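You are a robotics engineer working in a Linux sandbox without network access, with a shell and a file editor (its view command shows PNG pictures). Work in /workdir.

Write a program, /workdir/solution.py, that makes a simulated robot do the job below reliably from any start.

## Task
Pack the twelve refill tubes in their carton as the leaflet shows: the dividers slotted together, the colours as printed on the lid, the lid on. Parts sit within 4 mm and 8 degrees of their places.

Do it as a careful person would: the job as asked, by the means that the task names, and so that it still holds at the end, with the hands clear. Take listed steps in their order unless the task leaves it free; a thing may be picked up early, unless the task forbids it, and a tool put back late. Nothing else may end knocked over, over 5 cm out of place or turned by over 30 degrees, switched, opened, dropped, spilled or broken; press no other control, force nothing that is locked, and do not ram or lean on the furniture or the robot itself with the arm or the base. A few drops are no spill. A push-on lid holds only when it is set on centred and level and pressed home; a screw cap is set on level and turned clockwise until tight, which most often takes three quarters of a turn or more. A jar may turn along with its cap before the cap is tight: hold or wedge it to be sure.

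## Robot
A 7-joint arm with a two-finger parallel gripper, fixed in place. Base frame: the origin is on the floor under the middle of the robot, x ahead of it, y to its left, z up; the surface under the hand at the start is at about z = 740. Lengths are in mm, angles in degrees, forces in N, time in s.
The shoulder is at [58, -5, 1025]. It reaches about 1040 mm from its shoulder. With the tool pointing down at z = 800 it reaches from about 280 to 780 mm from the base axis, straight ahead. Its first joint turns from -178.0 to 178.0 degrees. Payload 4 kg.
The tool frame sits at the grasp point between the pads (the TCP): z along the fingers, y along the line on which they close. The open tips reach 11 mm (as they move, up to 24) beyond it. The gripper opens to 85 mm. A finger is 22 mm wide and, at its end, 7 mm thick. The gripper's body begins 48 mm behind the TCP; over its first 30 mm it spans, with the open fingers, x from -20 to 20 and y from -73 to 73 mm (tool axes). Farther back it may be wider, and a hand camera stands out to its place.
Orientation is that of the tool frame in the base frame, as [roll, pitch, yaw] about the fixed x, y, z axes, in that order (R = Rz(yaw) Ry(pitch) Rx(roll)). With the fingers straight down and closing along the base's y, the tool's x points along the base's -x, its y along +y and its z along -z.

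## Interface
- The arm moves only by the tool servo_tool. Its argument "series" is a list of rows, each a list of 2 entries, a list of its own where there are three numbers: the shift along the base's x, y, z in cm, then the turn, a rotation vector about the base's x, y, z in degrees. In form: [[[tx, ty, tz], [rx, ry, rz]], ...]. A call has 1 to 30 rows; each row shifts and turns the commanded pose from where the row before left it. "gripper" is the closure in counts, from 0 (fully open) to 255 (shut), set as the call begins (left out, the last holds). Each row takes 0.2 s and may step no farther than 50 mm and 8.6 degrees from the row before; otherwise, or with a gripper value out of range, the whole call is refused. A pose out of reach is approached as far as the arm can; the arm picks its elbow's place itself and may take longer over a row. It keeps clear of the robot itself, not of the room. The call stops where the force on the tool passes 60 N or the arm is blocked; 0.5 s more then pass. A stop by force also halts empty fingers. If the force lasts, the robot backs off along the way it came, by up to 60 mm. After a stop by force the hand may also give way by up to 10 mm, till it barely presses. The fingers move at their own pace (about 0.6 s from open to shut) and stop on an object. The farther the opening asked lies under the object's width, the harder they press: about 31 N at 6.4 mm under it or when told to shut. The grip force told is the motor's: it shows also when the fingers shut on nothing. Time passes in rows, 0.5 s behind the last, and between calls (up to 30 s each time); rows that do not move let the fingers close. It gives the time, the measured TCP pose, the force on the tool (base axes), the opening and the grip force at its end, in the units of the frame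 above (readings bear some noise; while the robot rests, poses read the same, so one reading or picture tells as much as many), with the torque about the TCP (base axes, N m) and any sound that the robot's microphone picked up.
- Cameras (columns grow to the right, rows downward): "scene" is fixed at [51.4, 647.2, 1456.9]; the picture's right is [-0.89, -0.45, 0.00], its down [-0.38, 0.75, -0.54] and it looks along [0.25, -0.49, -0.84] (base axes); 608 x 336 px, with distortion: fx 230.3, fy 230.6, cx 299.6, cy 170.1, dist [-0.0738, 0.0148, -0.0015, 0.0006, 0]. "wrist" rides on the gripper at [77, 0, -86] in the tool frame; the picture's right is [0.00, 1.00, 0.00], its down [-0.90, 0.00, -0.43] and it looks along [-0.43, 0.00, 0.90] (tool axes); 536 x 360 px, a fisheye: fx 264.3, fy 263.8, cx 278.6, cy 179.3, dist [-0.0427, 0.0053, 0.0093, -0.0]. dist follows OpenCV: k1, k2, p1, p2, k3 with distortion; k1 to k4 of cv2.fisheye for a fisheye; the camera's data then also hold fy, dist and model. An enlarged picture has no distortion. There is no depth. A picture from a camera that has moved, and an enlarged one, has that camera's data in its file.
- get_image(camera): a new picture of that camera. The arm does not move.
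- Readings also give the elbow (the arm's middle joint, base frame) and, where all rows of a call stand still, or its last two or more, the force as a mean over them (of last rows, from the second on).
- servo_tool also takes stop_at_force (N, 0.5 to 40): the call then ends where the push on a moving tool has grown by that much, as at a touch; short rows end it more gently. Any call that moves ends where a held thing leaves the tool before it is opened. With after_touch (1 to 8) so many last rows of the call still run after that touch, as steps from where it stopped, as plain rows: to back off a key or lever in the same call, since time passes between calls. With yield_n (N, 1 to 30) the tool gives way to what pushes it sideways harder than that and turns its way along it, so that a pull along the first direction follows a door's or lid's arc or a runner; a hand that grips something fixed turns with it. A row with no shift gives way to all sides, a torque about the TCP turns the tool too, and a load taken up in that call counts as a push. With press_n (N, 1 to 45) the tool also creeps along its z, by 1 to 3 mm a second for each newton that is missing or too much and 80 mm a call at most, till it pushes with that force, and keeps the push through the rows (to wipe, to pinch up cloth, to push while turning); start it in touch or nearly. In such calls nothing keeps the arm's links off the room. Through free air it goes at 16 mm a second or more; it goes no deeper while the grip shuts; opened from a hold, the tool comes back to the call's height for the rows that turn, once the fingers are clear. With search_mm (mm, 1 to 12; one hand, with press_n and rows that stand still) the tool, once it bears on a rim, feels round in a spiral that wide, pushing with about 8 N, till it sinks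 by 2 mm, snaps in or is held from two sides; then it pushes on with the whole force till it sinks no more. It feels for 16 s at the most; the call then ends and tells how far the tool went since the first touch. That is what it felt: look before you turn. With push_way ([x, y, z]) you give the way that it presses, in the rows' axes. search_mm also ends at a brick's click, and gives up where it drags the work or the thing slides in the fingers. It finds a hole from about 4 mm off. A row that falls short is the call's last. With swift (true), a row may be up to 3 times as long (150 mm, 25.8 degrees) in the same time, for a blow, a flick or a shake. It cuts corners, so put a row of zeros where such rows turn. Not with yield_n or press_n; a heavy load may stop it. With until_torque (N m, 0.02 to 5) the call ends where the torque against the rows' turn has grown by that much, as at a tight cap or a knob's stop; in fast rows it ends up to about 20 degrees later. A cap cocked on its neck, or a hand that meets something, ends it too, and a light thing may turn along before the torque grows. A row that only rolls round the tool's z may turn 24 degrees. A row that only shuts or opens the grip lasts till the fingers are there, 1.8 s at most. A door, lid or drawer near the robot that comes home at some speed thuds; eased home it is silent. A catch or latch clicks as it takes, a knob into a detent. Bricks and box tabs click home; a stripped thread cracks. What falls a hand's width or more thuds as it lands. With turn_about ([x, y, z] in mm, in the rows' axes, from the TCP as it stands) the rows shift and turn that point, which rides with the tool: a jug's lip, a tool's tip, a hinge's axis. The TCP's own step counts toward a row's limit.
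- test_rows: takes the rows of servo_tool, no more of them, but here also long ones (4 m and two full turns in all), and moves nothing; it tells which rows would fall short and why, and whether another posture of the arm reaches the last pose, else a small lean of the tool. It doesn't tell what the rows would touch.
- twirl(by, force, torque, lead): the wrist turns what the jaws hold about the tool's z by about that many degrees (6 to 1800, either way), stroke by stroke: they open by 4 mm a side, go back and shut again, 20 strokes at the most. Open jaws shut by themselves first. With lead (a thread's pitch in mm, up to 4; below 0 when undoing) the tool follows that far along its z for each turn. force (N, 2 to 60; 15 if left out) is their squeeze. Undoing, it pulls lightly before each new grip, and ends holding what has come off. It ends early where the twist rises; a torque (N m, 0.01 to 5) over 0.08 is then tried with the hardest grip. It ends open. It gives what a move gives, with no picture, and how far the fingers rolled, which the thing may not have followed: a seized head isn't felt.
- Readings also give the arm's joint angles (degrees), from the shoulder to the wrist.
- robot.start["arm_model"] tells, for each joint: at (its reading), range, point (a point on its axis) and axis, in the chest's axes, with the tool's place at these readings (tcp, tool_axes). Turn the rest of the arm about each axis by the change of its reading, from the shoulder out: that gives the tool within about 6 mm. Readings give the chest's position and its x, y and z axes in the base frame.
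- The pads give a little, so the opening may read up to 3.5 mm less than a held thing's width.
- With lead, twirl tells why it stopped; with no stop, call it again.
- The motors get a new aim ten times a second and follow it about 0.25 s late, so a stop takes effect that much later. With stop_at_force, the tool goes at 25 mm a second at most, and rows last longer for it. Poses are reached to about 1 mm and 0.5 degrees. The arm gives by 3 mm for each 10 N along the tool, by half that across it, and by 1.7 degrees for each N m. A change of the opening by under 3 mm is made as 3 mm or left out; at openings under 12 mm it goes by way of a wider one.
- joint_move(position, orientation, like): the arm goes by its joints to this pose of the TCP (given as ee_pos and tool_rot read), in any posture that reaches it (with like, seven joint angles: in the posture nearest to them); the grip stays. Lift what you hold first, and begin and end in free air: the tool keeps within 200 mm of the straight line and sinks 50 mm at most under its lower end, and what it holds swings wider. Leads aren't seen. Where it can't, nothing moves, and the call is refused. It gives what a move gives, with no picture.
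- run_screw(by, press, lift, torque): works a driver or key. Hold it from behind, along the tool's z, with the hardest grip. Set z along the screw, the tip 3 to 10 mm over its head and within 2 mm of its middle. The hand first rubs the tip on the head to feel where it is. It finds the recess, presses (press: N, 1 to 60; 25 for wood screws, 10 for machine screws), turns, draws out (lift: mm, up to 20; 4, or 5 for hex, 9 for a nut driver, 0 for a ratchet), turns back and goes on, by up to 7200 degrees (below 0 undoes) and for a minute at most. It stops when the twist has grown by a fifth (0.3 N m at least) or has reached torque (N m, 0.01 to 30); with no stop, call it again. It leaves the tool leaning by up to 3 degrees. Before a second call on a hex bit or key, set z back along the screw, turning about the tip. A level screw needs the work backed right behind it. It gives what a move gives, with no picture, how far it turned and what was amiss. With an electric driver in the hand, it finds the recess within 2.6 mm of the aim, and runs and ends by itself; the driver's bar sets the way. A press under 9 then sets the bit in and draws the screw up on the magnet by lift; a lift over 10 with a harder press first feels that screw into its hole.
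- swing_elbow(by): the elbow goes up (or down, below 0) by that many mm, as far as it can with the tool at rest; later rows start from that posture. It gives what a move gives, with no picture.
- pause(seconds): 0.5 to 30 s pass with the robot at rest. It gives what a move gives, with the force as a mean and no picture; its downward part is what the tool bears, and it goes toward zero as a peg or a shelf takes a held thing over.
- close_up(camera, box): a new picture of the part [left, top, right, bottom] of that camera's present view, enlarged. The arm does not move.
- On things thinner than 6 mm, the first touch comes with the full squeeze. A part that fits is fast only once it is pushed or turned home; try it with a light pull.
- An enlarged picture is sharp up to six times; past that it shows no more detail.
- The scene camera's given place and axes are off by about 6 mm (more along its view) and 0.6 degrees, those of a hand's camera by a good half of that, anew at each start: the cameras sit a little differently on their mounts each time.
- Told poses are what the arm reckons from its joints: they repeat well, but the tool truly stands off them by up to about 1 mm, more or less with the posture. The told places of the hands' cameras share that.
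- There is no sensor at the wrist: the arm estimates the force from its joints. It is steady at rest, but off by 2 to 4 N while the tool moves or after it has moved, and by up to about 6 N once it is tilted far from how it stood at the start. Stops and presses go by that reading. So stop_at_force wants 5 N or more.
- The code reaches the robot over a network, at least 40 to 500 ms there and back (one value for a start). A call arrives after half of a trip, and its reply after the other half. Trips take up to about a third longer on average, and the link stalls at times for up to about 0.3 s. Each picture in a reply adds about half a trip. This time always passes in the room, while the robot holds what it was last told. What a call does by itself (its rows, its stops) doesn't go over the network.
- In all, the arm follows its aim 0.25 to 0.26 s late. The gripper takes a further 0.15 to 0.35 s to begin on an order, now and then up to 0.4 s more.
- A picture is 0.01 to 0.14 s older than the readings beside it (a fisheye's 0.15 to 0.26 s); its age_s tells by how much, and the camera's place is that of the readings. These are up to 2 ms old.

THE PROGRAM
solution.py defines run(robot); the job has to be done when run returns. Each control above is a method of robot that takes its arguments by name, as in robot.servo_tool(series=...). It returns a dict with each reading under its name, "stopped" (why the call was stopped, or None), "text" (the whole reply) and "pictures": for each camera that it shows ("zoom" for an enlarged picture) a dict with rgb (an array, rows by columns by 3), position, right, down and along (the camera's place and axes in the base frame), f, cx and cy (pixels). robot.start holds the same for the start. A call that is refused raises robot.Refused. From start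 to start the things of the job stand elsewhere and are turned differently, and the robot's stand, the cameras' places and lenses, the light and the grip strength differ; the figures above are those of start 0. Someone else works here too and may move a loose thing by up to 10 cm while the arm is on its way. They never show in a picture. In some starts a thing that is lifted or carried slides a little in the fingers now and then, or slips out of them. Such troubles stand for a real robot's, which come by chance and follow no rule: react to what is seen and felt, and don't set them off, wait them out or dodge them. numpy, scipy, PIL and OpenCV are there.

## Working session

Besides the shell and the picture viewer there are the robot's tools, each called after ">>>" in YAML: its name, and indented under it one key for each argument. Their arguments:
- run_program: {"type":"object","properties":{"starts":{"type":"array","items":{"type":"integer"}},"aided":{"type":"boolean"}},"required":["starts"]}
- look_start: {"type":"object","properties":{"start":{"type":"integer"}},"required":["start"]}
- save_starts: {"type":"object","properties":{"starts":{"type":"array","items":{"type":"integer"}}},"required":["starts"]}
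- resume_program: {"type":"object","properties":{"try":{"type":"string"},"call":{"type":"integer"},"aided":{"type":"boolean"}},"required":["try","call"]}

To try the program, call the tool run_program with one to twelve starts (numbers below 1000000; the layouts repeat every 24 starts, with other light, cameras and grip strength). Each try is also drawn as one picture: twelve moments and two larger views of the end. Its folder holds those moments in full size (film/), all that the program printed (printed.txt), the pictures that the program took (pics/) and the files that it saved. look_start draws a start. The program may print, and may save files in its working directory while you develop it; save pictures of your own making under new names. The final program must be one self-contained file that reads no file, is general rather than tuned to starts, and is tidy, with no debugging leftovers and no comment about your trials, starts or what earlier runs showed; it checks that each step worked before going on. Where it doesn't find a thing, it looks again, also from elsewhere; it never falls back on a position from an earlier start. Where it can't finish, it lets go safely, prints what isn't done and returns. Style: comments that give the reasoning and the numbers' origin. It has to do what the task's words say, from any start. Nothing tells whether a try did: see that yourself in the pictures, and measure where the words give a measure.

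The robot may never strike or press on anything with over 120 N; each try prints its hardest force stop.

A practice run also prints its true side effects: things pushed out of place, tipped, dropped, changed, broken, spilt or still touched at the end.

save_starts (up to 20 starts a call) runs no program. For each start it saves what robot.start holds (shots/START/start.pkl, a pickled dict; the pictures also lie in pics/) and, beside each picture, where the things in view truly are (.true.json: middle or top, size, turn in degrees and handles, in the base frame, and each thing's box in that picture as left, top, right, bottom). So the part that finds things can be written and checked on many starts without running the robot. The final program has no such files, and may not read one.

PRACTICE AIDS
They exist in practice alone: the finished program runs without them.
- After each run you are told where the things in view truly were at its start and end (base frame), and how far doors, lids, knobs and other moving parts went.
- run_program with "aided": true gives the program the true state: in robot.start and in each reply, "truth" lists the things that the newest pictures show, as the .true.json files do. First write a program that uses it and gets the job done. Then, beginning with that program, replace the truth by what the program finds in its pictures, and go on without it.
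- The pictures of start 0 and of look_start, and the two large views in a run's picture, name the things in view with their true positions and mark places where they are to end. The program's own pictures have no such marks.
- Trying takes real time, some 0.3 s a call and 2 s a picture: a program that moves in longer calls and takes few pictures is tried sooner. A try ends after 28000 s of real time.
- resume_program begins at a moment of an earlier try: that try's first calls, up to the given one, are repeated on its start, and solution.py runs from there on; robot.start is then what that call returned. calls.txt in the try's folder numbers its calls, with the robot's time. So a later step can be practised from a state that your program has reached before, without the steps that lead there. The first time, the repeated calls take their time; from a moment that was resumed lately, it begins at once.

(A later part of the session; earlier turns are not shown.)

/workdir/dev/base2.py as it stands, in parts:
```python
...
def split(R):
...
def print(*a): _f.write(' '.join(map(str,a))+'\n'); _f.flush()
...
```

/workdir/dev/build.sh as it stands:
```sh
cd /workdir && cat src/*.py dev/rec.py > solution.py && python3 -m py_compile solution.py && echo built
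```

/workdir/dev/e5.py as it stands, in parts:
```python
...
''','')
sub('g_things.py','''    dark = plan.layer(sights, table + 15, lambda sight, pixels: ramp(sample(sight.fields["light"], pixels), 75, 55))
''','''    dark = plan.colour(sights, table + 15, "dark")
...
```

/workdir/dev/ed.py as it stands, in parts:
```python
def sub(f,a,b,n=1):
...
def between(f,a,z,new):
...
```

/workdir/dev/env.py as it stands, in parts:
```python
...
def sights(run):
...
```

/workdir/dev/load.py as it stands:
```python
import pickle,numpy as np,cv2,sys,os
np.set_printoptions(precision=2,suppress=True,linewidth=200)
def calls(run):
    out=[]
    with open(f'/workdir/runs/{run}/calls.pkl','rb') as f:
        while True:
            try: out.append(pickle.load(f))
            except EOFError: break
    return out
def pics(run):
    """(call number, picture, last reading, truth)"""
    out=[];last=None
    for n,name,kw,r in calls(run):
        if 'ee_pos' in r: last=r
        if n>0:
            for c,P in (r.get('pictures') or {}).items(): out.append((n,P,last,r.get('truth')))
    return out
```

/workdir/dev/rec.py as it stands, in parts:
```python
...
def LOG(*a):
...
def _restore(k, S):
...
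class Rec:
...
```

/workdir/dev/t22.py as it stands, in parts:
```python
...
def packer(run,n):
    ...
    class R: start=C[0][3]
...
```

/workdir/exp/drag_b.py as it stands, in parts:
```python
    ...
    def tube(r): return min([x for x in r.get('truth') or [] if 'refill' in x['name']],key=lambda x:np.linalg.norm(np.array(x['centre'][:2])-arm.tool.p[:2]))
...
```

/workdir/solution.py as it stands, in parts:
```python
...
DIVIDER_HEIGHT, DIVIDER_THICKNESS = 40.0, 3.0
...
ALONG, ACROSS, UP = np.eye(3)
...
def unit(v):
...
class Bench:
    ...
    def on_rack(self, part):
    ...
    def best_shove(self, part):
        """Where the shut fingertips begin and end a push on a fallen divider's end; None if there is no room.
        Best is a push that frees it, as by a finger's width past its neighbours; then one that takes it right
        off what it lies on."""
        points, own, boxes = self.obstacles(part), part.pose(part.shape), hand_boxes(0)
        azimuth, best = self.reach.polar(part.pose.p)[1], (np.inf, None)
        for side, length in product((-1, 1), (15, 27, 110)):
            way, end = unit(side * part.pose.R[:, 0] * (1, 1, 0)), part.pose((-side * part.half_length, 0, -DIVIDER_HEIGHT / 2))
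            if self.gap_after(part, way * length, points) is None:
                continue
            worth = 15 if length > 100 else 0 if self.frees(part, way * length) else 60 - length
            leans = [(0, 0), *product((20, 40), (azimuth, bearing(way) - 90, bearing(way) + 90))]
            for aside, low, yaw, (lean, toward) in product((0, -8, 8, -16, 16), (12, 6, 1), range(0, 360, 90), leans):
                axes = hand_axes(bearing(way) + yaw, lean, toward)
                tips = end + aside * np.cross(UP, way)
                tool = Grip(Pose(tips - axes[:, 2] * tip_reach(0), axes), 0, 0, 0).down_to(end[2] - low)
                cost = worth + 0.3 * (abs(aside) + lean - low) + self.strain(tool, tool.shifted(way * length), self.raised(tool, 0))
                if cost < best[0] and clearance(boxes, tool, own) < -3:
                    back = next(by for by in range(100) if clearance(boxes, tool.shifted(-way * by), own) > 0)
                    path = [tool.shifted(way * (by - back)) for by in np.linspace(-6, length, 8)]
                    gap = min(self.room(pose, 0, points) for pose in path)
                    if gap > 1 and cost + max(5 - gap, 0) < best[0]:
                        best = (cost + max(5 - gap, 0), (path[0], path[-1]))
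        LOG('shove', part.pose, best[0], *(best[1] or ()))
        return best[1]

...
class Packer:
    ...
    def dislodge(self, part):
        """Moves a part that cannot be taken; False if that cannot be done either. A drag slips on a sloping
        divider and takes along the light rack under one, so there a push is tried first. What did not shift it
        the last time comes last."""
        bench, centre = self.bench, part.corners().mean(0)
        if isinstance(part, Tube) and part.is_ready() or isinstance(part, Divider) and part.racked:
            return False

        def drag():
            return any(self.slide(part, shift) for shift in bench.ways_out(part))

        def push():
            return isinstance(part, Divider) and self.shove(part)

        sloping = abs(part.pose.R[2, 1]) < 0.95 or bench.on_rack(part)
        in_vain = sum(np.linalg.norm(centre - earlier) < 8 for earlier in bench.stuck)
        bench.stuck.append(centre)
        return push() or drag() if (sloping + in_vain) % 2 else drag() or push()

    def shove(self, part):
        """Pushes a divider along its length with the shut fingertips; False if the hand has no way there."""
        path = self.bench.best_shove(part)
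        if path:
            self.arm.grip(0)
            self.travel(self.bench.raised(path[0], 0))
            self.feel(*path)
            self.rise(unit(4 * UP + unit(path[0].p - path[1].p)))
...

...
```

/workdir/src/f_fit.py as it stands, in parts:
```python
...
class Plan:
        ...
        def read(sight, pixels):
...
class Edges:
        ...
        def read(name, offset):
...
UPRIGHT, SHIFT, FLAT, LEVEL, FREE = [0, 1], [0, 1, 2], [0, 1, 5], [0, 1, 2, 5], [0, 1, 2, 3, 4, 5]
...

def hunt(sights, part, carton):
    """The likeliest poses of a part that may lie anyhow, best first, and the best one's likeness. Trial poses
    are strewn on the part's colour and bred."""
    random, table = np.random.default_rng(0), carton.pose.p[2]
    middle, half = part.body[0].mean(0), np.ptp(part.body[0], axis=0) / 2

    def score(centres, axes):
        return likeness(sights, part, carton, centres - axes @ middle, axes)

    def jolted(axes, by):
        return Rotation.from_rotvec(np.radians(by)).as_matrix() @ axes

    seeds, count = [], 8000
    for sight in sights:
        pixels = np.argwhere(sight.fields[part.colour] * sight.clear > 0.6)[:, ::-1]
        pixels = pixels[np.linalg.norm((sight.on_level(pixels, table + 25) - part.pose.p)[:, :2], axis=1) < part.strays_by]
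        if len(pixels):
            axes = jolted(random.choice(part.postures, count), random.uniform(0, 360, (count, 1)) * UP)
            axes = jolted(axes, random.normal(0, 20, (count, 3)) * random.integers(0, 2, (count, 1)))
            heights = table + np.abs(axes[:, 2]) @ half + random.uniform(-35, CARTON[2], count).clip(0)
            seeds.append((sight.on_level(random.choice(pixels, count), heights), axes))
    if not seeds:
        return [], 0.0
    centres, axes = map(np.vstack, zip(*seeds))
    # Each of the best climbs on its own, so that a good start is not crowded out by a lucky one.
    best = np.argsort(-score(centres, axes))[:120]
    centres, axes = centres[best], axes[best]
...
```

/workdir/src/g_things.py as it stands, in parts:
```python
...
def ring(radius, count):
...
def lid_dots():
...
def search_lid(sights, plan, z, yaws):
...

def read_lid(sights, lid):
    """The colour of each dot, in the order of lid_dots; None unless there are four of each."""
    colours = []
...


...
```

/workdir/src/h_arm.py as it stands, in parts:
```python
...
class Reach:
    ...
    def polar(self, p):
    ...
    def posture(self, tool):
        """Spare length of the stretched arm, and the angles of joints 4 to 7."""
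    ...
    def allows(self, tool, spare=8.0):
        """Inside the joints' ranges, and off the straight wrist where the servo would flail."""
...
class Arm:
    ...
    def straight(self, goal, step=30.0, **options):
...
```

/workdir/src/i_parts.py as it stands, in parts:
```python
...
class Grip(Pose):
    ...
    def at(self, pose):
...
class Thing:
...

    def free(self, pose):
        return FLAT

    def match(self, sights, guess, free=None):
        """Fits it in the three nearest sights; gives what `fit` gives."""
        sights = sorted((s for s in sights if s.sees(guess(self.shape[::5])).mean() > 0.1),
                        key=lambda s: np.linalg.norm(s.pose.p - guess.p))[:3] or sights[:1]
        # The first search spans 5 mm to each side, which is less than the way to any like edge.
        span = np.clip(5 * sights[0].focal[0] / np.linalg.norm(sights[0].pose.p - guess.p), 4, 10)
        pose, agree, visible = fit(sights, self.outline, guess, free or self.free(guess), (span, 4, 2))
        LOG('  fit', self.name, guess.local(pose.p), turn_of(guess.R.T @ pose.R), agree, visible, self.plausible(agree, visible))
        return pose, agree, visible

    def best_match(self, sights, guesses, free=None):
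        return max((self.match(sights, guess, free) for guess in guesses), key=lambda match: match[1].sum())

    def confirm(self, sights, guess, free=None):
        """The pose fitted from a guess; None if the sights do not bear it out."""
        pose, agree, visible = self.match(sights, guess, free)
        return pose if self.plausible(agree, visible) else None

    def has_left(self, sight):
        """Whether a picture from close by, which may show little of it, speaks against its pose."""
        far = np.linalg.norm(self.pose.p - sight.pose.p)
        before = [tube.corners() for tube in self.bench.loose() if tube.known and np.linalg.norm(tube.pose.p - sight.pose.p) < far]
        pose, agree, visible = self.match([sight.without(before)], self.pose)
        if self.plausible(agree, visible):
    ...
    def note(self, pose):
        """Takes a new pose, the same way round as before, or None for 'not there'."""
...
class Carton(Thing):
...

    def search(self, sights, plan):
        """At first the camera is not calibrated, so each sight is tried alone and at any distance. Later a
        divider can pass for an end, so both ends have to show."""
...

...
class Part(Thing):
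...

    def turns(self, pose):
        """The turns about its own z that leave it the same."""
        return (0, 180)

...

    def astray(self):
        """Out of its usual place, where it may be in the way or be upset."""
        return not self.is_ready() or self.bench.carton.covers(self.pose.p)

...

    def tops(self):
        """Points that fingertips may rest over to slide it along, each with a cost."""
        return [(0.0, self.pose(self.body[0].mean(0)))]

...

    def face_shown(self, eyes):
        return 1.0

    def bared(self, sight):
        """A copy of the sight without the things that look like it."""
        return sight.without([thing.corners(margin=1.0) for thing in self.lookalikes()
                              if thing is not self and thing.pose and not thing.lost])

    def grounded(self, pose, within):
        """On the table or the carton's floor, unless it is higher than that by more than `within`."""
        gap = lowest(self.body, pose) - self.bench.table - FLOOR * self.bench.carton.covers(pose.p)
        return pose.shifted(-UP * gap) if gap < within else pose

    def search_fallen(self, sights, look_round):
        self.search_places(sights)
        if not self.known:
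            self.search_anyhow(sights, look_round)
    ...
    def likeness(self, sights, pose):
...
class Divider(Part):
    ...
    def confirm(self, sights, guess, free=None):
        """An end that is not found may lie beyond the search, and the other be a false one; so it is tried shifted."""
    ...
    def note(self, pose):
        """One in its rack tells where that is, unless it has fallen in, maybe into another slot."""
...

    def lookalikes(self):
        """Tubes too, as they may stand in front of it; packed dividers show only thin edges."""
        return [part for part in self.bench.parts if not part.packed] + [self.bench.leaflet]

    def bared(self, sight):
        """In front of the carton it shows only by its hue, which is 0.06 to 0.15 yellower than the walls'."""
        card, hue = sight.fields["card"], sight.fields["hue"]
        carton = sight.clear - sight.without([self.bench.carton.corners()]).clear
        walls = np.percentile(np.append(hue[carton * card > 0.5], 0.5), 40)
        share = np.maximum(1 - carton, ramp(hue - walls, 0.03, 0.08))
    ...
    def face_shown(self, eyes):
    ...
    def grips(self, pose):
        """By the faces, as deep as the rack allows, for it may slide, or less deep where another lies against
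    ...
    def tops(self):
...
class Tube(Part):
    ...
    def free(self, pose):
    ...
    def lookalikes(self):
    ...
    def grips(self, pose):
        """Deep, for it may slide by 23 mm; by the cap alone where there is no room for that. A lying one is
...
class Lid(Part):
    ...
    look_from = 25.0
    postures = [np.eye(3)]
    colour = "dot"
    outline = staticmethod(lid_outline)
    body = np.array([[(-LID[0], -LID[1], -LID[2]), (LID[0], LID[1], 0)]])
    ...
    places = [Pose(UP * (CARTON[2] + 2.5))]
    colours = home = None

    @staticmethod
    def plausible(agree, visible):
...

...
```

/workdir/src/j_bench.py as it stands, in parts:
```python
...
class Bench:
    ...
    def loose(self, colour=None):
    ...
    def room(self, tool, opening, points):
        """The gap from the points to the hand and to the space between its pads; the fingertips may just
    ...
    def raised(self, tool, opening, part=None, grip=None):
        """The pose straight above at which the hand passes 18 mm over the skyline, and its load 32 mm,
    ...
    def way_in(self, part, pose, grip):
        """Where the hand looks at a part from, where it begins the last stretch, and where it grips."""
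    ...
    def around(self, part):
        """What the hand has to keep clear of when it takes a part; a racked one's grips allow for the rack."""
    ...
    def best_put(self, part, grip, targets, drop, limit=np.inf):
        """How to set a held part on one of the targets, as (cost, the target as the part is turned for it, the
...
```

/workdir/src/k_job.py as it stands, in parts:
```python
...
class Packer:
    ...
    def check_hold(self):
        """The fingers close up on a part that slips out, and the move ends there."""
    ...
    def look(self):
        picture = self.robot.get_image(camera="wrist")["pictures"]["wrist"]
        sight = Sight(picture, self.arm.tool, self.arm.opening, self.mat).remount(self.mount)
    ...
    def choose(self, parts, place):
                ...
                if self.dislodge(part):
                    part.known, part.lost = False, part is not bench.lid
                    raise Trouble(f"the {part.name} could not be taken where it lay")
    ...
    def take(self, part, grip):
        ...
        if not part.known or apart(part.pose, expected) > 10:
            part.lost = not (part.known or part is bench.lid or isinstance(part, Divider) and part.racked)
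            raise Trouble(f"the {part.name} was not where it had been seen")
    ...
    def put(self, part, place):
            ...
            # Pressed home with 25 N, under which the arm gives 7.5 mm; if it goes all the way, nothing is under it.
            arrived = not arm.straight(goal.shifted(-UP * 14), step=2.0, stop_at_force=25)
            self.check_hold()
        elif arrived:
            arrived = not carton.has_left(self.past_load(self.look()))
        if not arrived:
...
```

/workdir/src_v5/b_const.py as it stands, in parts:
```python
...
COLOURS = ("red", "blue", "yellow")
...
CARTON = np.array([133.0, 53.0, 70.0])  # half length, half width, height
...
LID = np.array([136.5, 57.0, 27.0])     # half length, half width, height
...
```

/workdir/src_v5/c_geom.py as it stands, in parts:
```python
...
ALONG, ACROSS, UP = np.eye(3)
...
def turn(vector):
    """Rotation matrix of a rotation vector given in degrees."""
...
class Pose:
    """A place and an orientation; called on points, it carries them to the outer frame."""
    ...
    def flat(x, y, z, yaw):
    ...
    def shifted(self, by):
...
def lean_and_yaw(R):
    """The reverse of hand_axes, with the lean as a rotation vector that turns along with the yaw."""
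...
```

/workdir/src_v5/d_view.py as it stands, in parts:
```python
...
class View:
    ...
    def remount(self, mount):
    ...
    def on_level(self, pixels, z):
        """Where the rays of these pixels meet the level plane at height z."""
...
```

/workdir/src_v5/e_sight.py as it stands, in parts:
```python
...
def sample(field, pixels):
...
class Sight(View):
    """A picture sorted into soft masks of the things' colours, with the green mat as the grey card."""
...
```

View /workdir/tmp/a.png

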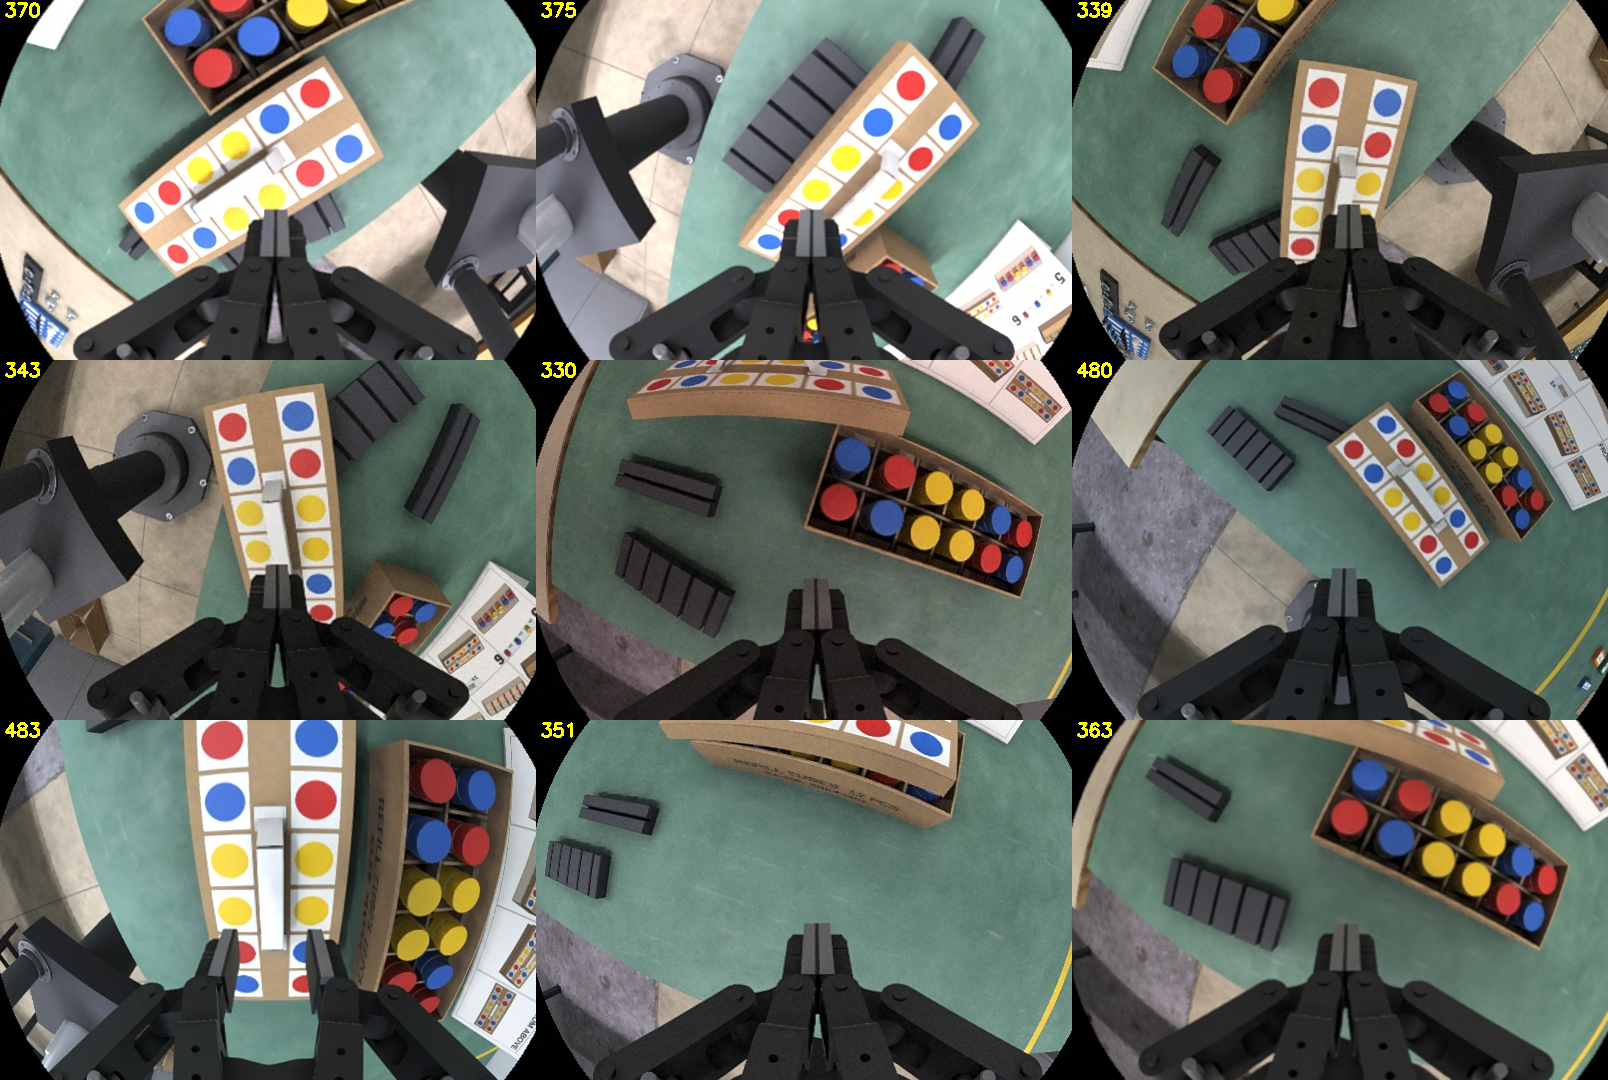

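```bash
cd /workdir; cp -r src src_v6; cd dev; cat ed.py; python3 - <<'E'
from ed import *
sub('f_fit','''def hunt(sights, part, carton):
    """The likeliest poses of a part that may lie anyhow, best first, and the best one's likeness. Trial poses
    are strewn on the part's colour and bred."""
    random, table = np.random.default_rng(0), carton.pose.p[2]
    middle, half = part.body[0].mean(0), np.ptp(part.body[0], axis=0) / 2

    def score(centres, axes):
        return likeness(sights, part, carton, centres - axes @ middle, axes)

    def jolted(axes, by):
        return Rotation.from_rotvec(np.radians(by)).as_matrix() @ axes

    seeds, count = [], 8000
    for sight in sights:
        pixels = np.argwhere(sight.fields[part.colour] * sight.clear > 0.6)[:, ::-1]
        pixels = pixels[np.linalg.norm((sight.on_level(pixels, table + 25) - part.pose.p)[:, :2], axis=1) < part.strays_by]
        if len(pixels):
            axes = jolted(random.choice(part.postures, count), random.uniform(0, 360, (count, 1)) * UP)
            axes = jolted(axes, random.normal(0, 20, (count, 3)) * random.integers(0, 2, (count, 1)))
            heights = table + np.abs(axes[:, 2]) @ half + random.uniform(-35, CARTON[2], count).clip(0)
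            seeds.append((sight.on_level(random.choice(pixels, count), heights), axes))
    if not seeds:
        return [], 0.0
    centres, axes = map(np.vstack, zip(*seeds))
''','''def jolted(axes, by):
    return Rotation.from_rotvec(np.radians(by)).as_matrix() @ axes


def hunt(sights, part, carton):
    """The likeliest poses of a part that may lie anyhow, best first, and the best one's likeness. They are
    bred from the part's trials, each a centre and axes."""
    random, middle = np.random.default_rng(0), part.body[0].mean(0)

    def score(centres, axes):
        return likeness(sights, part, carton, centres - axes @ middle, axes)

    trials = [trial for sight in sights for trial in part.trials(sight, random)]
    if not trials:
        return [], 0.0
    centres, axes = map(np.array, zip(*trials))
''')
sub('g_things','''def read_lid(''','''def printed_dots(sight):
    """The twelve largest coloured spots with white round them, as (colour, direction in the camera's frame)."""
    spots = []
    for colour in COLOURS:
        mask = (sight.fields[colour] * sight.clear > 0.5).astype(np.uint8)
        for border in cv2.findContours(mask, cv2.RETR_EXTERNAL, cv2.CHAIN_APPROX_NONE)[0]:
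            middle = border.mean((0, 1))
            if len(border) > 15 and sample(sight.fields["white"], middle + 1.3 * (border[:, 0] - middle)).mean() > 0.3:
                spots.append((len(border), colour, sight.rays(middle) @ sight.pose.R))
    return [spot[1:] for spot in sorted(spots, key=lambda spot: -spot[0])[:12]]


def read_lid(''')
sub('i_parts','''    def face_shown(self, eyes):
        return 1.0
''','''    def face_shown(self, eyes):
        return 1.0

    def trials(self, sight, random, count=8000):
        """Strewn on its colour, in and near its postures, on the table and up to the rim's height over it."""
        table, half = self.bench.table, np.ptp(self.body[0], axis=0) / 2
        pixels = np.argwhere(sight.fields[self.colour] * sight.clear > 0.6)[:, ::-1]
        strayed = np.linalg.norm((sight.on_level(pixels, table + 25) - self.pose.p)[:, :2], axis=1)
        pixels = pixels[strayed < self.strays_by]
        if not len(pixels):
            return []
        axes = jolted(random.choice(self.postures, count), random.uniform(0, 360, (count, 1)) * UP)
        axes = jolted(axes, random.normal(0, 20, (count, 3)) * random.integers(0, 2, (count, 1)))
        heights = table + np.abs(axes[:, 2]) @ half + random.uniform(-35, CARTON[2], count).clip(0)
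        return zip(sight.on_level(random.choice(pixels, count), heights), axes)
''')
sub('i_parts','''    def astray(self):
        """Out of its usual place''','''    def steady(self):
        """Whether it lies so that, if it is missed, it will have been moved and not upset."""
        return False

    def astray(self):
        """Out of its usual place''')
sub('i_parts','''    def astray(self):
        return not self.racked
''','''    def steady(self):
        return self.racked

    def astray(self):
        return not self.racked
''')
sub('i_parts','''    postures = [np.eye(3)]
    colour = "dot"
''','')
sub('i_parts','''    colours = home = None
''','''    colours = home = None
    pressed = False
''')
between('i_parts','''    def search(self, sights, plan):
        guess, score = search_lid''','''    def tops(self):
        """Beside the handle''','''    def free(self, pose):
        return FLAT if pose.tilt < 0.01 else FREE

    def search(self, sights, plan):
        """Flat on the table, unless it has fallen: then it may lie on something."""
        if not self.lost:
            guess, score = search_lid(sights, plan, self.bench.table + LID[2], np.arange(0, 180, 4))
            LOG('search lid', guess, score)
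            pose = self.confirm(sights, guess) if score > 0.4 else None
            self.colours = self.colours or pose and read_lid(sights, pose)
            self.note(self.colours and pose)
            self.home = self.pose if self.known else self.home

    def is_ready(self):
        return True

    def steady(self):
        return self.pose.tilt < 0.01

    def sits(self, place):
        return self.pressed and super().sits(place)

    def approach(self, pose, grip):
        return pose.R[:, 2]

''')
between('i_parts','''    def lookalikes(self):
        return [tube for tube in self.bench.loose() if tube.known]''','''    def turns(self, pose):
        """Either way round''','''    def trials(self, sight, random, count=30):
        """Three spots, each taken for one of the four dots of its colour, fix a pose."""
        spots, dots, camera = printed_dots(sight), lid_dots(), sight.pose
        for _ in range(count if len(spots) >= 3 else 0):
            colours, rays = zip(*(spots[k] for k in random.permutation(len(spots))[:3]))
            marks = np.array([ray[:2] / ray[2] for ray in rays])
            for points in product(*(dots[np.array(self.colours) == colour] for colour in colours)):
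                _, turns, shifts = cv2.solveP3P(np.array(points), marks, np.eye(3), None, cv2.SOLVEPNP_AP3P)
                for vector, shift in zip(turns, shifts):
                    pose = camera * Pose(shift.ravel(), turn(np.degrees(vector.ravel())))
                    if pose.R[2, 2] > 0.2 and 0 < pose.p[2] - self.bench.table < 150:
                        yield pose(self.body[0].mean(0)), pose.R

    def probes(self, eyes):
        """The white squares tell its dots from the packed tubes' caps."""
        return [("dot", np.vstack([dot + ring(8, 3) for dot in lid_dots()]), 0.55),
                ("white", np.vstack([dot + ring(21, 8)[1::4] for dot in lid_dots()]), 0.45)]

''')
sub('i_parts','''    def bared(self, sight):
        """A copy of the sight without the things''','''    def lookalikes(self):
        return []

    def at_rest(self, sights, pose):
        """A fallen one's fitted pose, put right where the pictures leave it open."""
        return pose

    def bared(self, sight):
        """A copy of the sight without the things''')
sub('k_job','''part.known, part.lost = False, part is not bench.lid''','''part.known, part.lost = False, not part.steady()''')
sub('k_job','''part.lost = not (part.known or part is bench.lid or isinstance(part, Divider) and part.racked)''','''part.lost = not (part.known or part.steady())''')
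sub('k_job','''            arrived = not arm.straight(goal.shifted(-UP * 14), step=2.0, stop_at_force=25)
            self.check_hold()
''','''            arrived = not arm.straight(goal.shifted(-UP * 14), step=2.0, stop_at_force=25)
            self.check_hold()
            part.pressed = arrived
''')
E
cat t22.py; cat resume.py | head -40; cd ..; sh dev/build.sh
```

```text
def sub(f,a,b,n=1):
    f='/workdir/src/'+f+('' if f.endswith('.py') else '.py'); s=open(f).read(); assert s.count(a)>=1,(f,a); assert n!=1 or s.count(a)==1,(f,a,s.count(a)); open(f,'w').write(s.replace(a,b))
def between(f,a,z,new):
    f='/workdir/src/'+f+('' if f.endswith('.py') else '.py'); s=open(f).read(); i=s.index(a); j=s.index(z,i); open(f,'w').write(s[:i]+new+s[j:])
# replays the way faults
from env import *
import re,os,time
src=open('/workdir/dev/rec.py').read(); exec(src[src.index('def _things'):src.index('class Rec')])
def packer(run,n):
    C=calls(run); last=[r for m,_,_,r in C if m<=n and 'ee_pos' in r][-1]
    class R: start=C[0][3]
    k=Packer(R); k.arm.last=last
    S=[r for m,_,_,r in C if m==n][0]['state']
    global LOG; L=LOG; LOG=lambda *a:0; _restore(k,S); LOG=L
    return k,C
if __name__=='__main__':
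  for run in sorted(os.listdir('/workdir/runs')):
    if run[:3] not in ('024','029'): continue
    L=open(f'/workdir/runs/{run}/log.txt').read().split('\n')
    for i,l in enumerate(L):
        if l.startswith('way fault'):
            n=int(re.match(r'  #(\d+)',L[i+1]).group(1)); k,C=packer(run,n); k.arm.last=[r for m,_,_,r in C if m<n and 'ee_pos' in r][-1]
            m=n
            while len(C[m][2].get('series',[]))==30: m+=1
            end=tool_of(C[m][3]); b=k.bench; t=time.time()
            print(run,n,l,end=' -> '); P=b.way_across(k.arm,b.lifted(k.arm.tool,k.arm.opening),b.lifted(end,k.arm.opening))
            Q=np.array([k.reach.posture(p) for p in P]); print(len(P),'z',round(max(p.p[2] for p in P)),'min',Q.min(0).round(),'max',Q.max(0).round(),'%.1fs'%(time.time()-t))
# resume.py RUN CALL [hook.py]: builds a solution.py that goes on from that call with the program's state of then
from load import *
import sys,os
run,n=sys.argv[1],int(sys.argv[2]); C=calls(run); os.system('sh /workdir/dev/build.sh')
S=[r for m,_,_,r in C if m==n][0]['state']; st=C[0][3]
if 'arm_model' not in st: st=calls(open(f'/workdir/runs/{run}/solution.py').read().split('#ORIGIN ')[1].split()[0])[0][3]; 
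last=[r for m,_,_,r in C if m<=n and 'ee_pos' in r][-1]
keep={k:st[k] for k in ('arm_model','chest position','chest axes')}
keep.update({k:last[k] for k in ('ee_pos','tool_rot','gripper_width','joint angles','elbow','contact_force')})
hook=open(sys.argv[3]).read() if len(sys.argv)>3 else ''
open('/workdir/solution.py','a').write(f'''
#ORIGIN {run}
_S={S!r}
_rec=Rec.__init__
def _r(s,robot): _rec(s,robot); s.start=dict({keep!r},**robot.start)
Rec.__init__=_r
def HOOK(k): pass
{hook}
def _survey(k): _restore(k,_S); HOOK(k)
Packer.survey=_survey
''')
built
```

```bash
cd /workdir/dev; cat > t70.py <<'E'
from t22 import *
import time,re
for s in range(100,112):
    run=f'049_start{s}'
    L=open(f'/workdir/runs/{run}/log.txt').read()
    i=L.index('DROP lid'); n=int(re.search(r'#(\d+)',L[i:]).group(1))
    C=calls(run); pics=[(m,r) for m,name,_,r in C if m>n and name=='get_image'][:3]
    k,_=packer(run,pics[0][0]); b=k.bench; sights=[]
    for m,r in pics:
        k.arm.last=[q for j,_,_,q in C if j<m and 'ee_pos' in q][-1]
        sights.append(Sight(r['pictures']['wrist'],k.arm.tool,k.arm.opening,k.mat).remount(k.mount))
    t=time.time(); g,sc=hunt(sights,b.lid,b.carton)
    if not g: print(s,'none',[len(printed_dots(x)) for x in sights]); continue
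    import t22; L0=t22.LOG
    import env
    pose,a,v=b.lid.best_match(sights,g,FREE)
    print('##',s,[len(printed_dots(x)) for x in sights],'%.2f'%sc,pose.p.round(1),'tilt %.1f yaw %.0f'%(pose.tilt,pose.yaw),a.sum(),v.sum(),'%.1fs'%(time.time()-t))
E
python3 t70.py 2>&1 | grep -v '^  fit' | tail -20
```

```text
## 100 [11, 0, 10] 0.53 [290.2 843.  767.5] tilt 0.4 yaw 135 244 246 2.3s
## 101 [8, 12, 7] 0.61 [579.9 159.4 813.5] tilt 0.5 yaw -83 291 292 2.9s
## 102 [12, 2, 10] 0.61 [ 85.2 796.8 767.3] tilt 0.4 yaw -45 288 289 2.7s
## 103 [12, 11, 8] 0.71 [145.9 562.5 783.5] tilt 9.5 yaw 125 300 317 3.7s
## 104 [7, 12, 9] 0.70 [173.2 464.4 779.3] tilt 12.6 yaw -16 316 317 2.9s
## 105 [12, 0, 10] 0.53 [258.8 841.6 766.6] tilt 0.2 yaw 133 249 249 2.4s
## 106 [12, 1, 10] 0.59 [250.1 784.3 768.6] tilt 0.3 yaw 138 264 265 2.6s
## 107 [12, 1, 12] 0.61 [323.3 794.  766.2] tilt 0.1 yaw 57 270 272 2.5s
## 108 [8, 7, 11] 0.54 [354.4 636.3 797.6] tilt 38.4 yaw 143 196 200 2.9s
## 109 [4, 3, 12] 0.47 [218.5 524.2 780.7] tilt 5.1 yaw 124 222 222 2.9s
## 110 [11, 2, 7] 0.42 [734.3 212.6 833.3] tilt 14.6 yaw 89 200 201 2.9s
## 111 [9, 2, 2] 0.37 [305.5 675.4 796.1] tilt 38.4 yaw -37 128 139 2.9s
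```

```bash
cd /workdir/dev; cat > multi.py <<'E'
# multi.py RUN:CALL ...: one solution.py that can go on from any of these moments (CALL = a picture call; resume at the move before it)
from load import *
import sys,os
os.system('sh /workdir/dev/build.sh'); T=[]
for a in sys.argv[1:]:
    run,n=a.split(':'); C=calls(run)
    n=min(m for m,name,_,r in C if m>=int(n) and 'state' in r and name=='get_image')
    S=[r for m,_,_,r in C if m==n][0]['state']; st=C[0][3]
    m,last=[(m,r) for m,_,_,r in C if m<=n and 'ee_pos' in r][-1]
    T.append((list(last['ee_pos']),{k:st[k] for k in ('arm_model','chest position','chest axes')},S)); print(run,m)
open('/workdir/solution.py','a').write(f'''
_T={T!r}
_S=[]
_rec=Rec.__init__
def _r(s,robot):
    _rec(s,robot); t=min(_T,key=lambda t:np.linalg.norm(np.subtract(t[0],robot.start['ee_pos']))); _S.append(t[2]); s.start=dict(t[1],**robot.start)
Rec.__init__=_r
def _survey(k): _restore(k,_S[0])
Packer.survey=_survey
''')
E
python3 multi.py 049_start103:368 049_start104:337 049_start108:326 049_start109:458 049_start110:347 049_start111:359; grep -n "_things\|def _restore" -A8 rec.py | sed -n 1,30p | cut -c1-220
```

```text
built
049_start103 369
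049_start104 338
049_start108 327
049_start109 459
049_start110 348
049_start111 360
12:def _things(b): return b.parts + [b.carton, b.leaflet, *b.racks]
13-def _pp(p): return p and (p.p.tolist(), p.R.tolist())
14-def _state():
15-    if not _P: return None
16-    k = _P[0]; b = k.bench
17:    return dict(things=[(_pp(t.pose), bool(t.known), bool(t.packed), bool(t.lost), t.places.index(t.place) if getattr(t, 'place', None) else None) for t in _things(b)],
18-                colours=b.lid.colours, home=_pp(b.lid.home), table=float(b.table), bare=b.bare is not None and b.bare.tolist(), brink=b.brink is not None and b.brink.tolist(), slots=[d.slot for d in b.dividers], mount
19-                held=b.held and b.parts.index(b.held), grip=b.grip and (_pp(b.grip), b.grip.width, b.grip.spread, b.grip.release))
20:def _restore(k, S):
21-    b = k.bench; P = lambda p: p and Pose(*p)
22:    for t, (pose, t.known, t.packed, t.lost, place) in zip(_things(b), S['things']):
23-        t.pose = P(pose)
24-        if place is not None: t.place = t.places[place]
25-    b.lid.colours, b.lid.home, b.table, b.bare = S['colours'], P(S['home']), S['table'], np.array(S['bare'])
26-    b.brink = np.array(S.get('brink') or [[[-2e3,-2e3]],[[2e3,-2e3]],[[2e3,2e3]],[[-2e3,2e3]]], np.float32)
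27-    if b.brink.ndim == 3: b.brink = ConvexHull(b.brink[:, 0]).equations
28-    for d, slot in zip(b.dividers, S.get('slots', [])): d.slot = slot
29-    k.mount, k.mat = np.array(S['mount']), np.array(S['mat'])
30-    if S['held'] is not None: b.held, b.grip = b.parts[S['held']], Grip(P(S['grip'][0]), *S['grip'][1:])
```

```bash
cd /workdir; echo "Packer.inspect = lambda k: []" >> solution.py
```

```text
(no output)
```

>>> resume_program:
  try: "049_start103"
  call: 369
  aided: true

```text
start 103: the program ran to its end; ended at 826 s after 33 calls; force stops 0; side effects: none; picture: runs/050_start103/film.png
truly, at the start (base frame, mm): tube carton middle [335.0, 497.0, 775.0], turned -56.0 degrees; short divider middle [32.0, 581.0, 770.0], turned 30.0 degrees; short divider middle [48.0, 553.0, 770.0], turned 30.0 degrees; short divider middle [64.0, 526.0, 770.0], turned 30.0 degrees; short divider middle [81.0, 498.0, 770.0], turned 30.0 degrees; short divider middle [97.0, 471.0, 770.0], turned 30.0 degrees; long divider middle [66.0, 684.0, 770.0], turned -47.0 degrees; red refill tube middle [256.0, 326.0, 770.0], turned -139.0 degrees; blue refill tube middle [617.0, 234.0, 770.0], turned -178.0 degrees; yellow refill tube middle [529.0, 277.0, 770.0], turned -167.0 degrees; yellow refill tube middle [538.0, 385.0, 770.0], turned 29.0 degrees; red refill tube middle [319.0, 211.0, 770.0], turned 108.0 degrees; blue refill tube middle [607.0, 404.0, 770.0], turned -104.0 degrees; blue refill tube middle [332.0, 327.0, 770.0], turned -69.0 degrees; red refill tube middle [445.0, 118.0, 770.0], turned 34.0 degrees; yellow refill tube middle [490.0, 556.0, 770.0], turned -48.0 degrees
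truly, at the end (base frame, mm): tube carton middle [338.0, 499.0, 775.0], turned -56.0 degrees; tube carton lid middle [338.0, 499.0, 812.0], turned -56.0 degrees; leaflet middle [529.0, 734.0, 873.0], turned -46.0 degrees; short divider holder middle [65.0, 525.0, 752.0], turned 30.0 degrees; long divider holder middle [66.0, 684.0, 752.0], turned -47.0 degrees
Packed.
```

>>> resume_program:
  try: "049_start108"
  call: 327
  aided: true

```text
start 108: the program ran to its end; ended at 1017 s after 112 calls; force stops 0; side effects: none; picture: runs/051_start108/film.png
truly, at the start (base frame, mm): tube carton middle [437.0, 413.0, 775.0], turned -47.0 degrees; short divider middle [94.0, 551.0, 770.0], turned 34.0 degrees; short divider middle [112.0, 525.0, 770.0], turned 34.0 degrees; short divider middle [130.0, 498.0, 770.0], turned 34.0 degrees; short divider middle [148.0, 472.0, 770.0], turned 34.0 degrees; short divider middle [166.0, 445.0, 770.0], turned 34.0 degrees; long divider middle [185.0, 601.0, 770.0], turned -47.0 degrees; red refill tube middle [447.0, 561.0, 770.0], turned -65.0 degrees; blue refill tube middle [593.0, 261.0, 770.0], turned 108.0 degrees; yellow refill tube middle [236.0, 325.0, 770.0], turned -115.0 degrees; yellow refill tube middle [784.0, 89.0, 770.0], turned -166.0 degrees; red refill tube middle [621.0, 191.0, 770.0], turned 14.0 degrees; blue refill tube middle [538.0, 483.0, 770.0], turned 68.0 degrees; blue refill tube middle [370.0, 199.0, 770.0], turned -25.0 degrees; red refill tube middle [619.0, 401.0, 770.0], turned 35.0 degrees; yellow refill tube middle [273.0, 437.0, 770.0], turned 172.0 degrees
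truly, at the end (base frame, mm): tube carton middle [441.0, 414.0, 775.0], turned -47.0 degrees; tube carton lid middle [440.0, 414.0, 812.0], turned -47.0 degrees; leaflet middle [621.0, 640.0, 873.0], turned -49.0 degrees; long divider holder middle [186.0, 602.0, 752.0], turned -47.0 degrees; short divider holder middle [131.0, 497.0, 752.0], turned 34.0 degrees
Again: the lid could not be taken where it lay
Again: the lid could not be taken where it lay
Again: the lid could not be taken where it lay
Again: the lid could not be taken where it lay
Packed.
```

>>> resume_program:
  try: "049_start110"
  call: 348
  aided: true

```text
start 110: the program ran to its end; ended at 738 s after 33 calls; force stops 0; side effects: none; picture: runs/052_start110/film.png
truly, at the start (base frame, mm): tube carton middle [722.0, 186.0, 775.0], turned -91.0 degrees; short divider middle [487.0, 587.0, 770.0], turned 3.0 degrees; short divider middle [489.0, 555.0, 770.0], turned 3.0 degrees; short divider middle [491.0, 523.0, 770.0], turned 3.0 degrees; short divider middle [492.0, 491.0, 770.0], turned 3.0 degrees; short divider middle [494.0, 459.0, 770.0], turned 3.0 degrees; long divider middle [586.0, 448.0, 770.0], turned -90.0 degrees; red refill tube middle [578.0, -54.0, 770.0], turned 88.0 degrees; blue refill tube middle [706.0, -193.0, 770.0], turned 60.0 degrees; yellow refill tube middle [591.0, 117.0, 770.0], turned 24.0 degrees; yellow refill tube middle [669.0, 12.0, 770.0], turned -81.0 degrees; red refill tube middle [444.0, 45.0, 770.0], turned 86.0 degrees; blue refill tube middle [570.0, -315.0, 770.0], turned 133.0 degrees; blue refill tube middle [502.0, -131.0, 770.0], turned 98.0 degrees; red refill tube middle [590.0, 23.0, 770.0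], turned -179.0 degrees; yellow refill tube middle [632.0, -241.0, 770.0], turned -31.0 degrees
truly, at the end (base frame, mm): tube carton middle [722.0, 184.0, 775.0], turned -92.0 degrees; tube carton lid middle [721.0, 184.0, 812.0], turned 88.0 degrees; leaflet middle [948.0, 154.0, 873.0], turned -87.0 degrees; long divider holder middle [587.0, 448.0, 752.0], turned -90.0 degrees; short divider holder middle [492.0, 523.0, 752.0], turned 2.0 degrees
Packed.
```

```bash
cd /workdir/dev; python3 story.py 051_start108 | grep -v 'has left' | cut -c1-170 | head -40
```

```text
6 hunt lid (354 635 798|15 47 135) 0.56
12 hunt lid (353 636 798|-37 12 -35) 0.53
12 fallen (354 635 797|-37 12 -35) [23 12 0 2 12 12 12 17 27 30 20 13] [24 12 0 3 12 12 12 17 28 3
12 SLIDE lid [29 6 0. ] [29 6 0. ] (334 609 848|157 87 0.) (array([0., 0., 0.]), 58)
19 ! lid could not be taken where it lay
25 hunt lid (354 631 798|14 47 136) 0.53
31 hunt lid (356 631 797|15 47 136) 0.55
31 fallen (356 631 796|15 47 136) [18 21 35 30 17 10 12 12 2 0 12 23] [18 21 35 31 17 12 12 12 3 0
31 SLIDE lid [ 8 28 0. ] [ 8 28 0. ] (336 605 852|144 107 0.) (array([0., 0., 0.]), 73)
39 ! lid could not be taken where it lay
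45 hunt lid (357 635 797|-37 12 -35) 0.53
51 hunt lid (356 636 796|-37 12 -35) 0.53
51 fallen (356 636 797|-37 12 -35) [23 12 0 2 12 12 11 15 28 30 19 15] [24 12 0 3 12 12 12 15 28 3
51 SLIDE lid [29 6 0. ] [29 6 0. ] (336 609 848|157 87 0.) (array([0., 0., 0.]), 58)
60 ! lid could not be taken where it lay
67 hunt lid (357 630 797|-37 12 -35) 0.55
73 hunt lid (356 631 797|-37 12 -35) 0.54
73 fallen (356 631 797|-37 12 -35) [23 12 0 2 12 12 12 18 31 35 24 18] [24 12 0 3 12 12 12 18 31 3
73 SLIDE lid [ 8 28 0. ] [ 8 28 0. ] (336 605 852|144 107 0.) (array([0., 0., 0.]), 73)
80 ! lid could not be taken where it lay
86 hunt lid (312 716 767|-0.2 0.1 -40) 0.65
92 hunt lid (309 717 768|0.9 -0.3 139) 0.65
92 fallen (309 717 767|0.2 0.3 139) [28 36 32 28 24 24 27 22 14 14 22 24] [28 36 32 28 24 24 27 22
92 TAKE lid (309 717 768|0.2 0.3 139) True
102 in hand [-0.48 -0.85 0.33] [-0.09 -0.05 -0.11]
104 in hand [ 0.02 -0.07 0.02] [-0.09 0. -0.05]
112 PRINT Packed.
```

View /workdir/runs/051_start108/film.png

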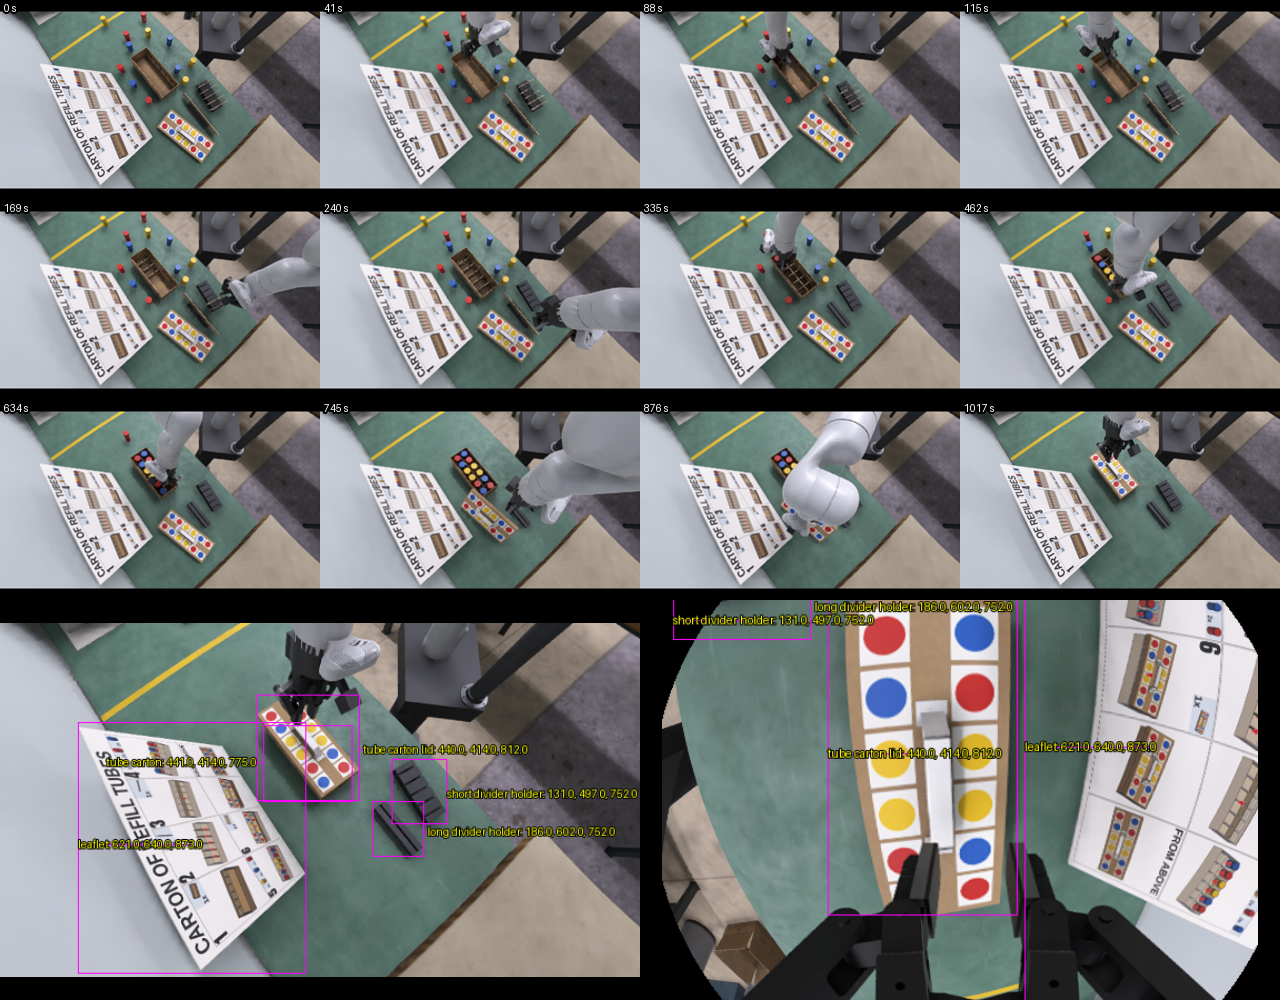

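```bash
cd /workdir/dev; cat > t71.py <<'E'
from t22 import *
import collections
C=calls('051_start108'); C0=calls('049_start108')
class R: start=C0[0][3]
k=Packer(R); n=13
S=[r for m,_,_,r in C if m>=n and 'state' in r and r['state']][0]['state']; _restore(k,S); b=k.bench; lid=b.lid
print(lid.pose.p,lid.pose.tilt,lid.pose.R[:,2],lid.known,lid.lost,b.reach.polar(lid.pose.p))
pts=b.around(lid); out=[]
for cost,g in lid.grips(lid.pose):
    for a in lid.turns(lid.pose):
        t=g.at(Pose.flat(0,0,0,a)*g); T=lid.pose*t
        if T.R[2,2]>-0.4: out.append('flat'); continue
        if not b.reach.allows(T): out.append('reach'); continue
        way=b.way_in(lid,lid.pose,t)
        al=[b.reach.allows(x) for x in (*way,b.raised(way[2],g.width,lid,t))]
        if not all(al): out.append('way%s'%[int(x) for x in al]); continue
        gap=min(b.room(x,g.spread,pts) for x in way[1:])
        if gap<=0.5: out.append('gap'); continue
        p=b.best_put(lid,t,[b.carton.pose*Lid.places[0]],0)
        out.append('ok' if p[1] else 'noput')
        if len(out)%7==0: print(round(cost),lean_and_yaw(t.R),[round(float(x)) for x in b.reach.posture(b.carton.pose*Lid.places[0]*t)])
print(collections.Counter(out))
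E
python3 t71.py | tail -12
```

```text
Traceback (most recent call last):
  File "/workdir/dev/t71.py", line 6, in <module>
    S=[r for m,_,_,r in C if m>=n and 'state' in r and r['state']][0]['state']; _restore(k,S); b=k.bench; lid=b.lid
                                                                                ^^^^^^^^
NameError: name '_restore' is not defined
```

```bash
cd /workdir/dev; sed -i 's/^from t22 import \*/from t22 import *\nfrom t22 import _restore/; s/n=13$/n=12/' t71.py; sed -i "s/lid=b.lid$/lid=b.lid; lid.note(Pose((354,635,797),turn((-37,12,-35))))/" t71.py; python3 t71.py | tail -12
```

```text
mount [-1.12 -4.09  0.79  0.3   0.56  0.35] P[[439.8 413.4 741.2]|[  0.   0. 133.]]
[354. 635. 797.] 38.26685097472324 [0.37 0.5  0.79] True False (699.6940263972532, 65.1628400927096)
Counter({'reach': 462, 'flat': 114, 'way[0, 0, 1, 0]': 18})
```

```bash
cd /workdir/dev; python3 - <<'E'
from ed import *
sub('j_bench','''            way, end = unit(side * part.pose.R[:, 0] * (1, 1, 0)), part.pose((-side * part.half_length, 0, -DIVIDER_HEIGHT / 2))
''','''            way = unit(side * part.pose.R[:, 0] * (1, 1, 0))
            end = part.pose(part.body[0].mean(0) - side * part.body[0, 1] * ALONG)
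''')
sub('j_bench',"a push on a fallen divider's end;","a push on a fallen part's end;")
sub('k_job','''A drag slips on a sloping
        divider and takes along the light rack under one, so there a push is tried first.''','''A drag slips on a sloping
        part and takes along the light rack under one, so there a push is tried first.''')
sub('k_job','return isinstance(part, Divider) and self.shove(part)','return not isinstance(part, Tube) and self.shove(part)')
sub('k_job','sloping = abs(part.pose.R[2, 1]) < 0.95 or bench.on_rack(part)','''face = part.pose.R[:, np.ptp(part.body[0], axis=0).argmin()]
        sloping = abs(face[2]) < 0.95 or bench.on_rack(part)''')
sub('k_job','Pushes a divider along its length','Pushes a part along its length')
E
python3 multi.py 049_start104:337 049_start108:326 049_start109:458 049_start111:359; echo "Packer.inspect = lambda k: []" >> ../solution.py
```

```text
built
049_start104 338
049_start108 327
049_start109 459
049_start111 360
```

>>> resume_program:
  try: "049_start108"
  call: 327
  aided: true

```text
start 108: the program ran to its end; ended at 853 s after 50 calls; force stops 0; side effects: none; picture: runs/053_start108/film.png
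truly, at the start (base frame, mm): tube carton middle [437.0, 413.0, 775.0], turned -47.0 degrees; short divider middle [94.0, 551.0, 770.0], turned 34.0 degrees; short divider middle [112.0, 525.0, 770.0], turned 34.0 degrees; short divider middle [130.0, 498.0, 770.0], turned 34.0 degrees; short divider middle [148.0, 472.0, 770.0], turned 34.0 degrees; short divider middle [166.0, 445.0, 770.0], turned 34.0 degrees; long divider middle [185.0, 601.0, 770.0], turned -47.0 degrees; red refill tube middle [447.0, 561.0, 770.0], turned -65.0 degrees; blue refill tube middle [593.0, 261.0, 770.0], turned 108.0 degrees; yellow refill tube middle [236.0, 325.0, 770.0], turned -115.0 degrees; yellow refill tube middle [784.0, 89.0, 770.0], turned -166.0 degrees; red refill tube middle [621.0, 191.0, 770.0], turned 14.0 degrees; blue refill tube middle [538.0, 483.0, 770.0], turned 68.0 degrees; blue refill tube middle [370.0, 199.0, 770.0], turned -25.0 degrees; red refill tube middle [619.0, 401.0, 770.0], turned 35.0 degrees; yellow refill tube middle [273.0, 437.0, 770.0], turned 172.0 degrees
truly, at the end (base frame, mm): tube carton middle [440.0, 414.0, 775.0], turned -47.0 degrees; tube carton lid middle [440.0, 414.0, 812.0], turned -47.0 degrees; leaflet middle [621.0, 640.0, 873.0], turned -49.0 degrees; long divider holder middle [186.0, 602.0, 752.0], turned -47.0 degrees; short divider holder middle [131.0, 497.0, 752.0], turned 34.0 degrees
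Again: the lid could not be taken where it lay
Packed.
```

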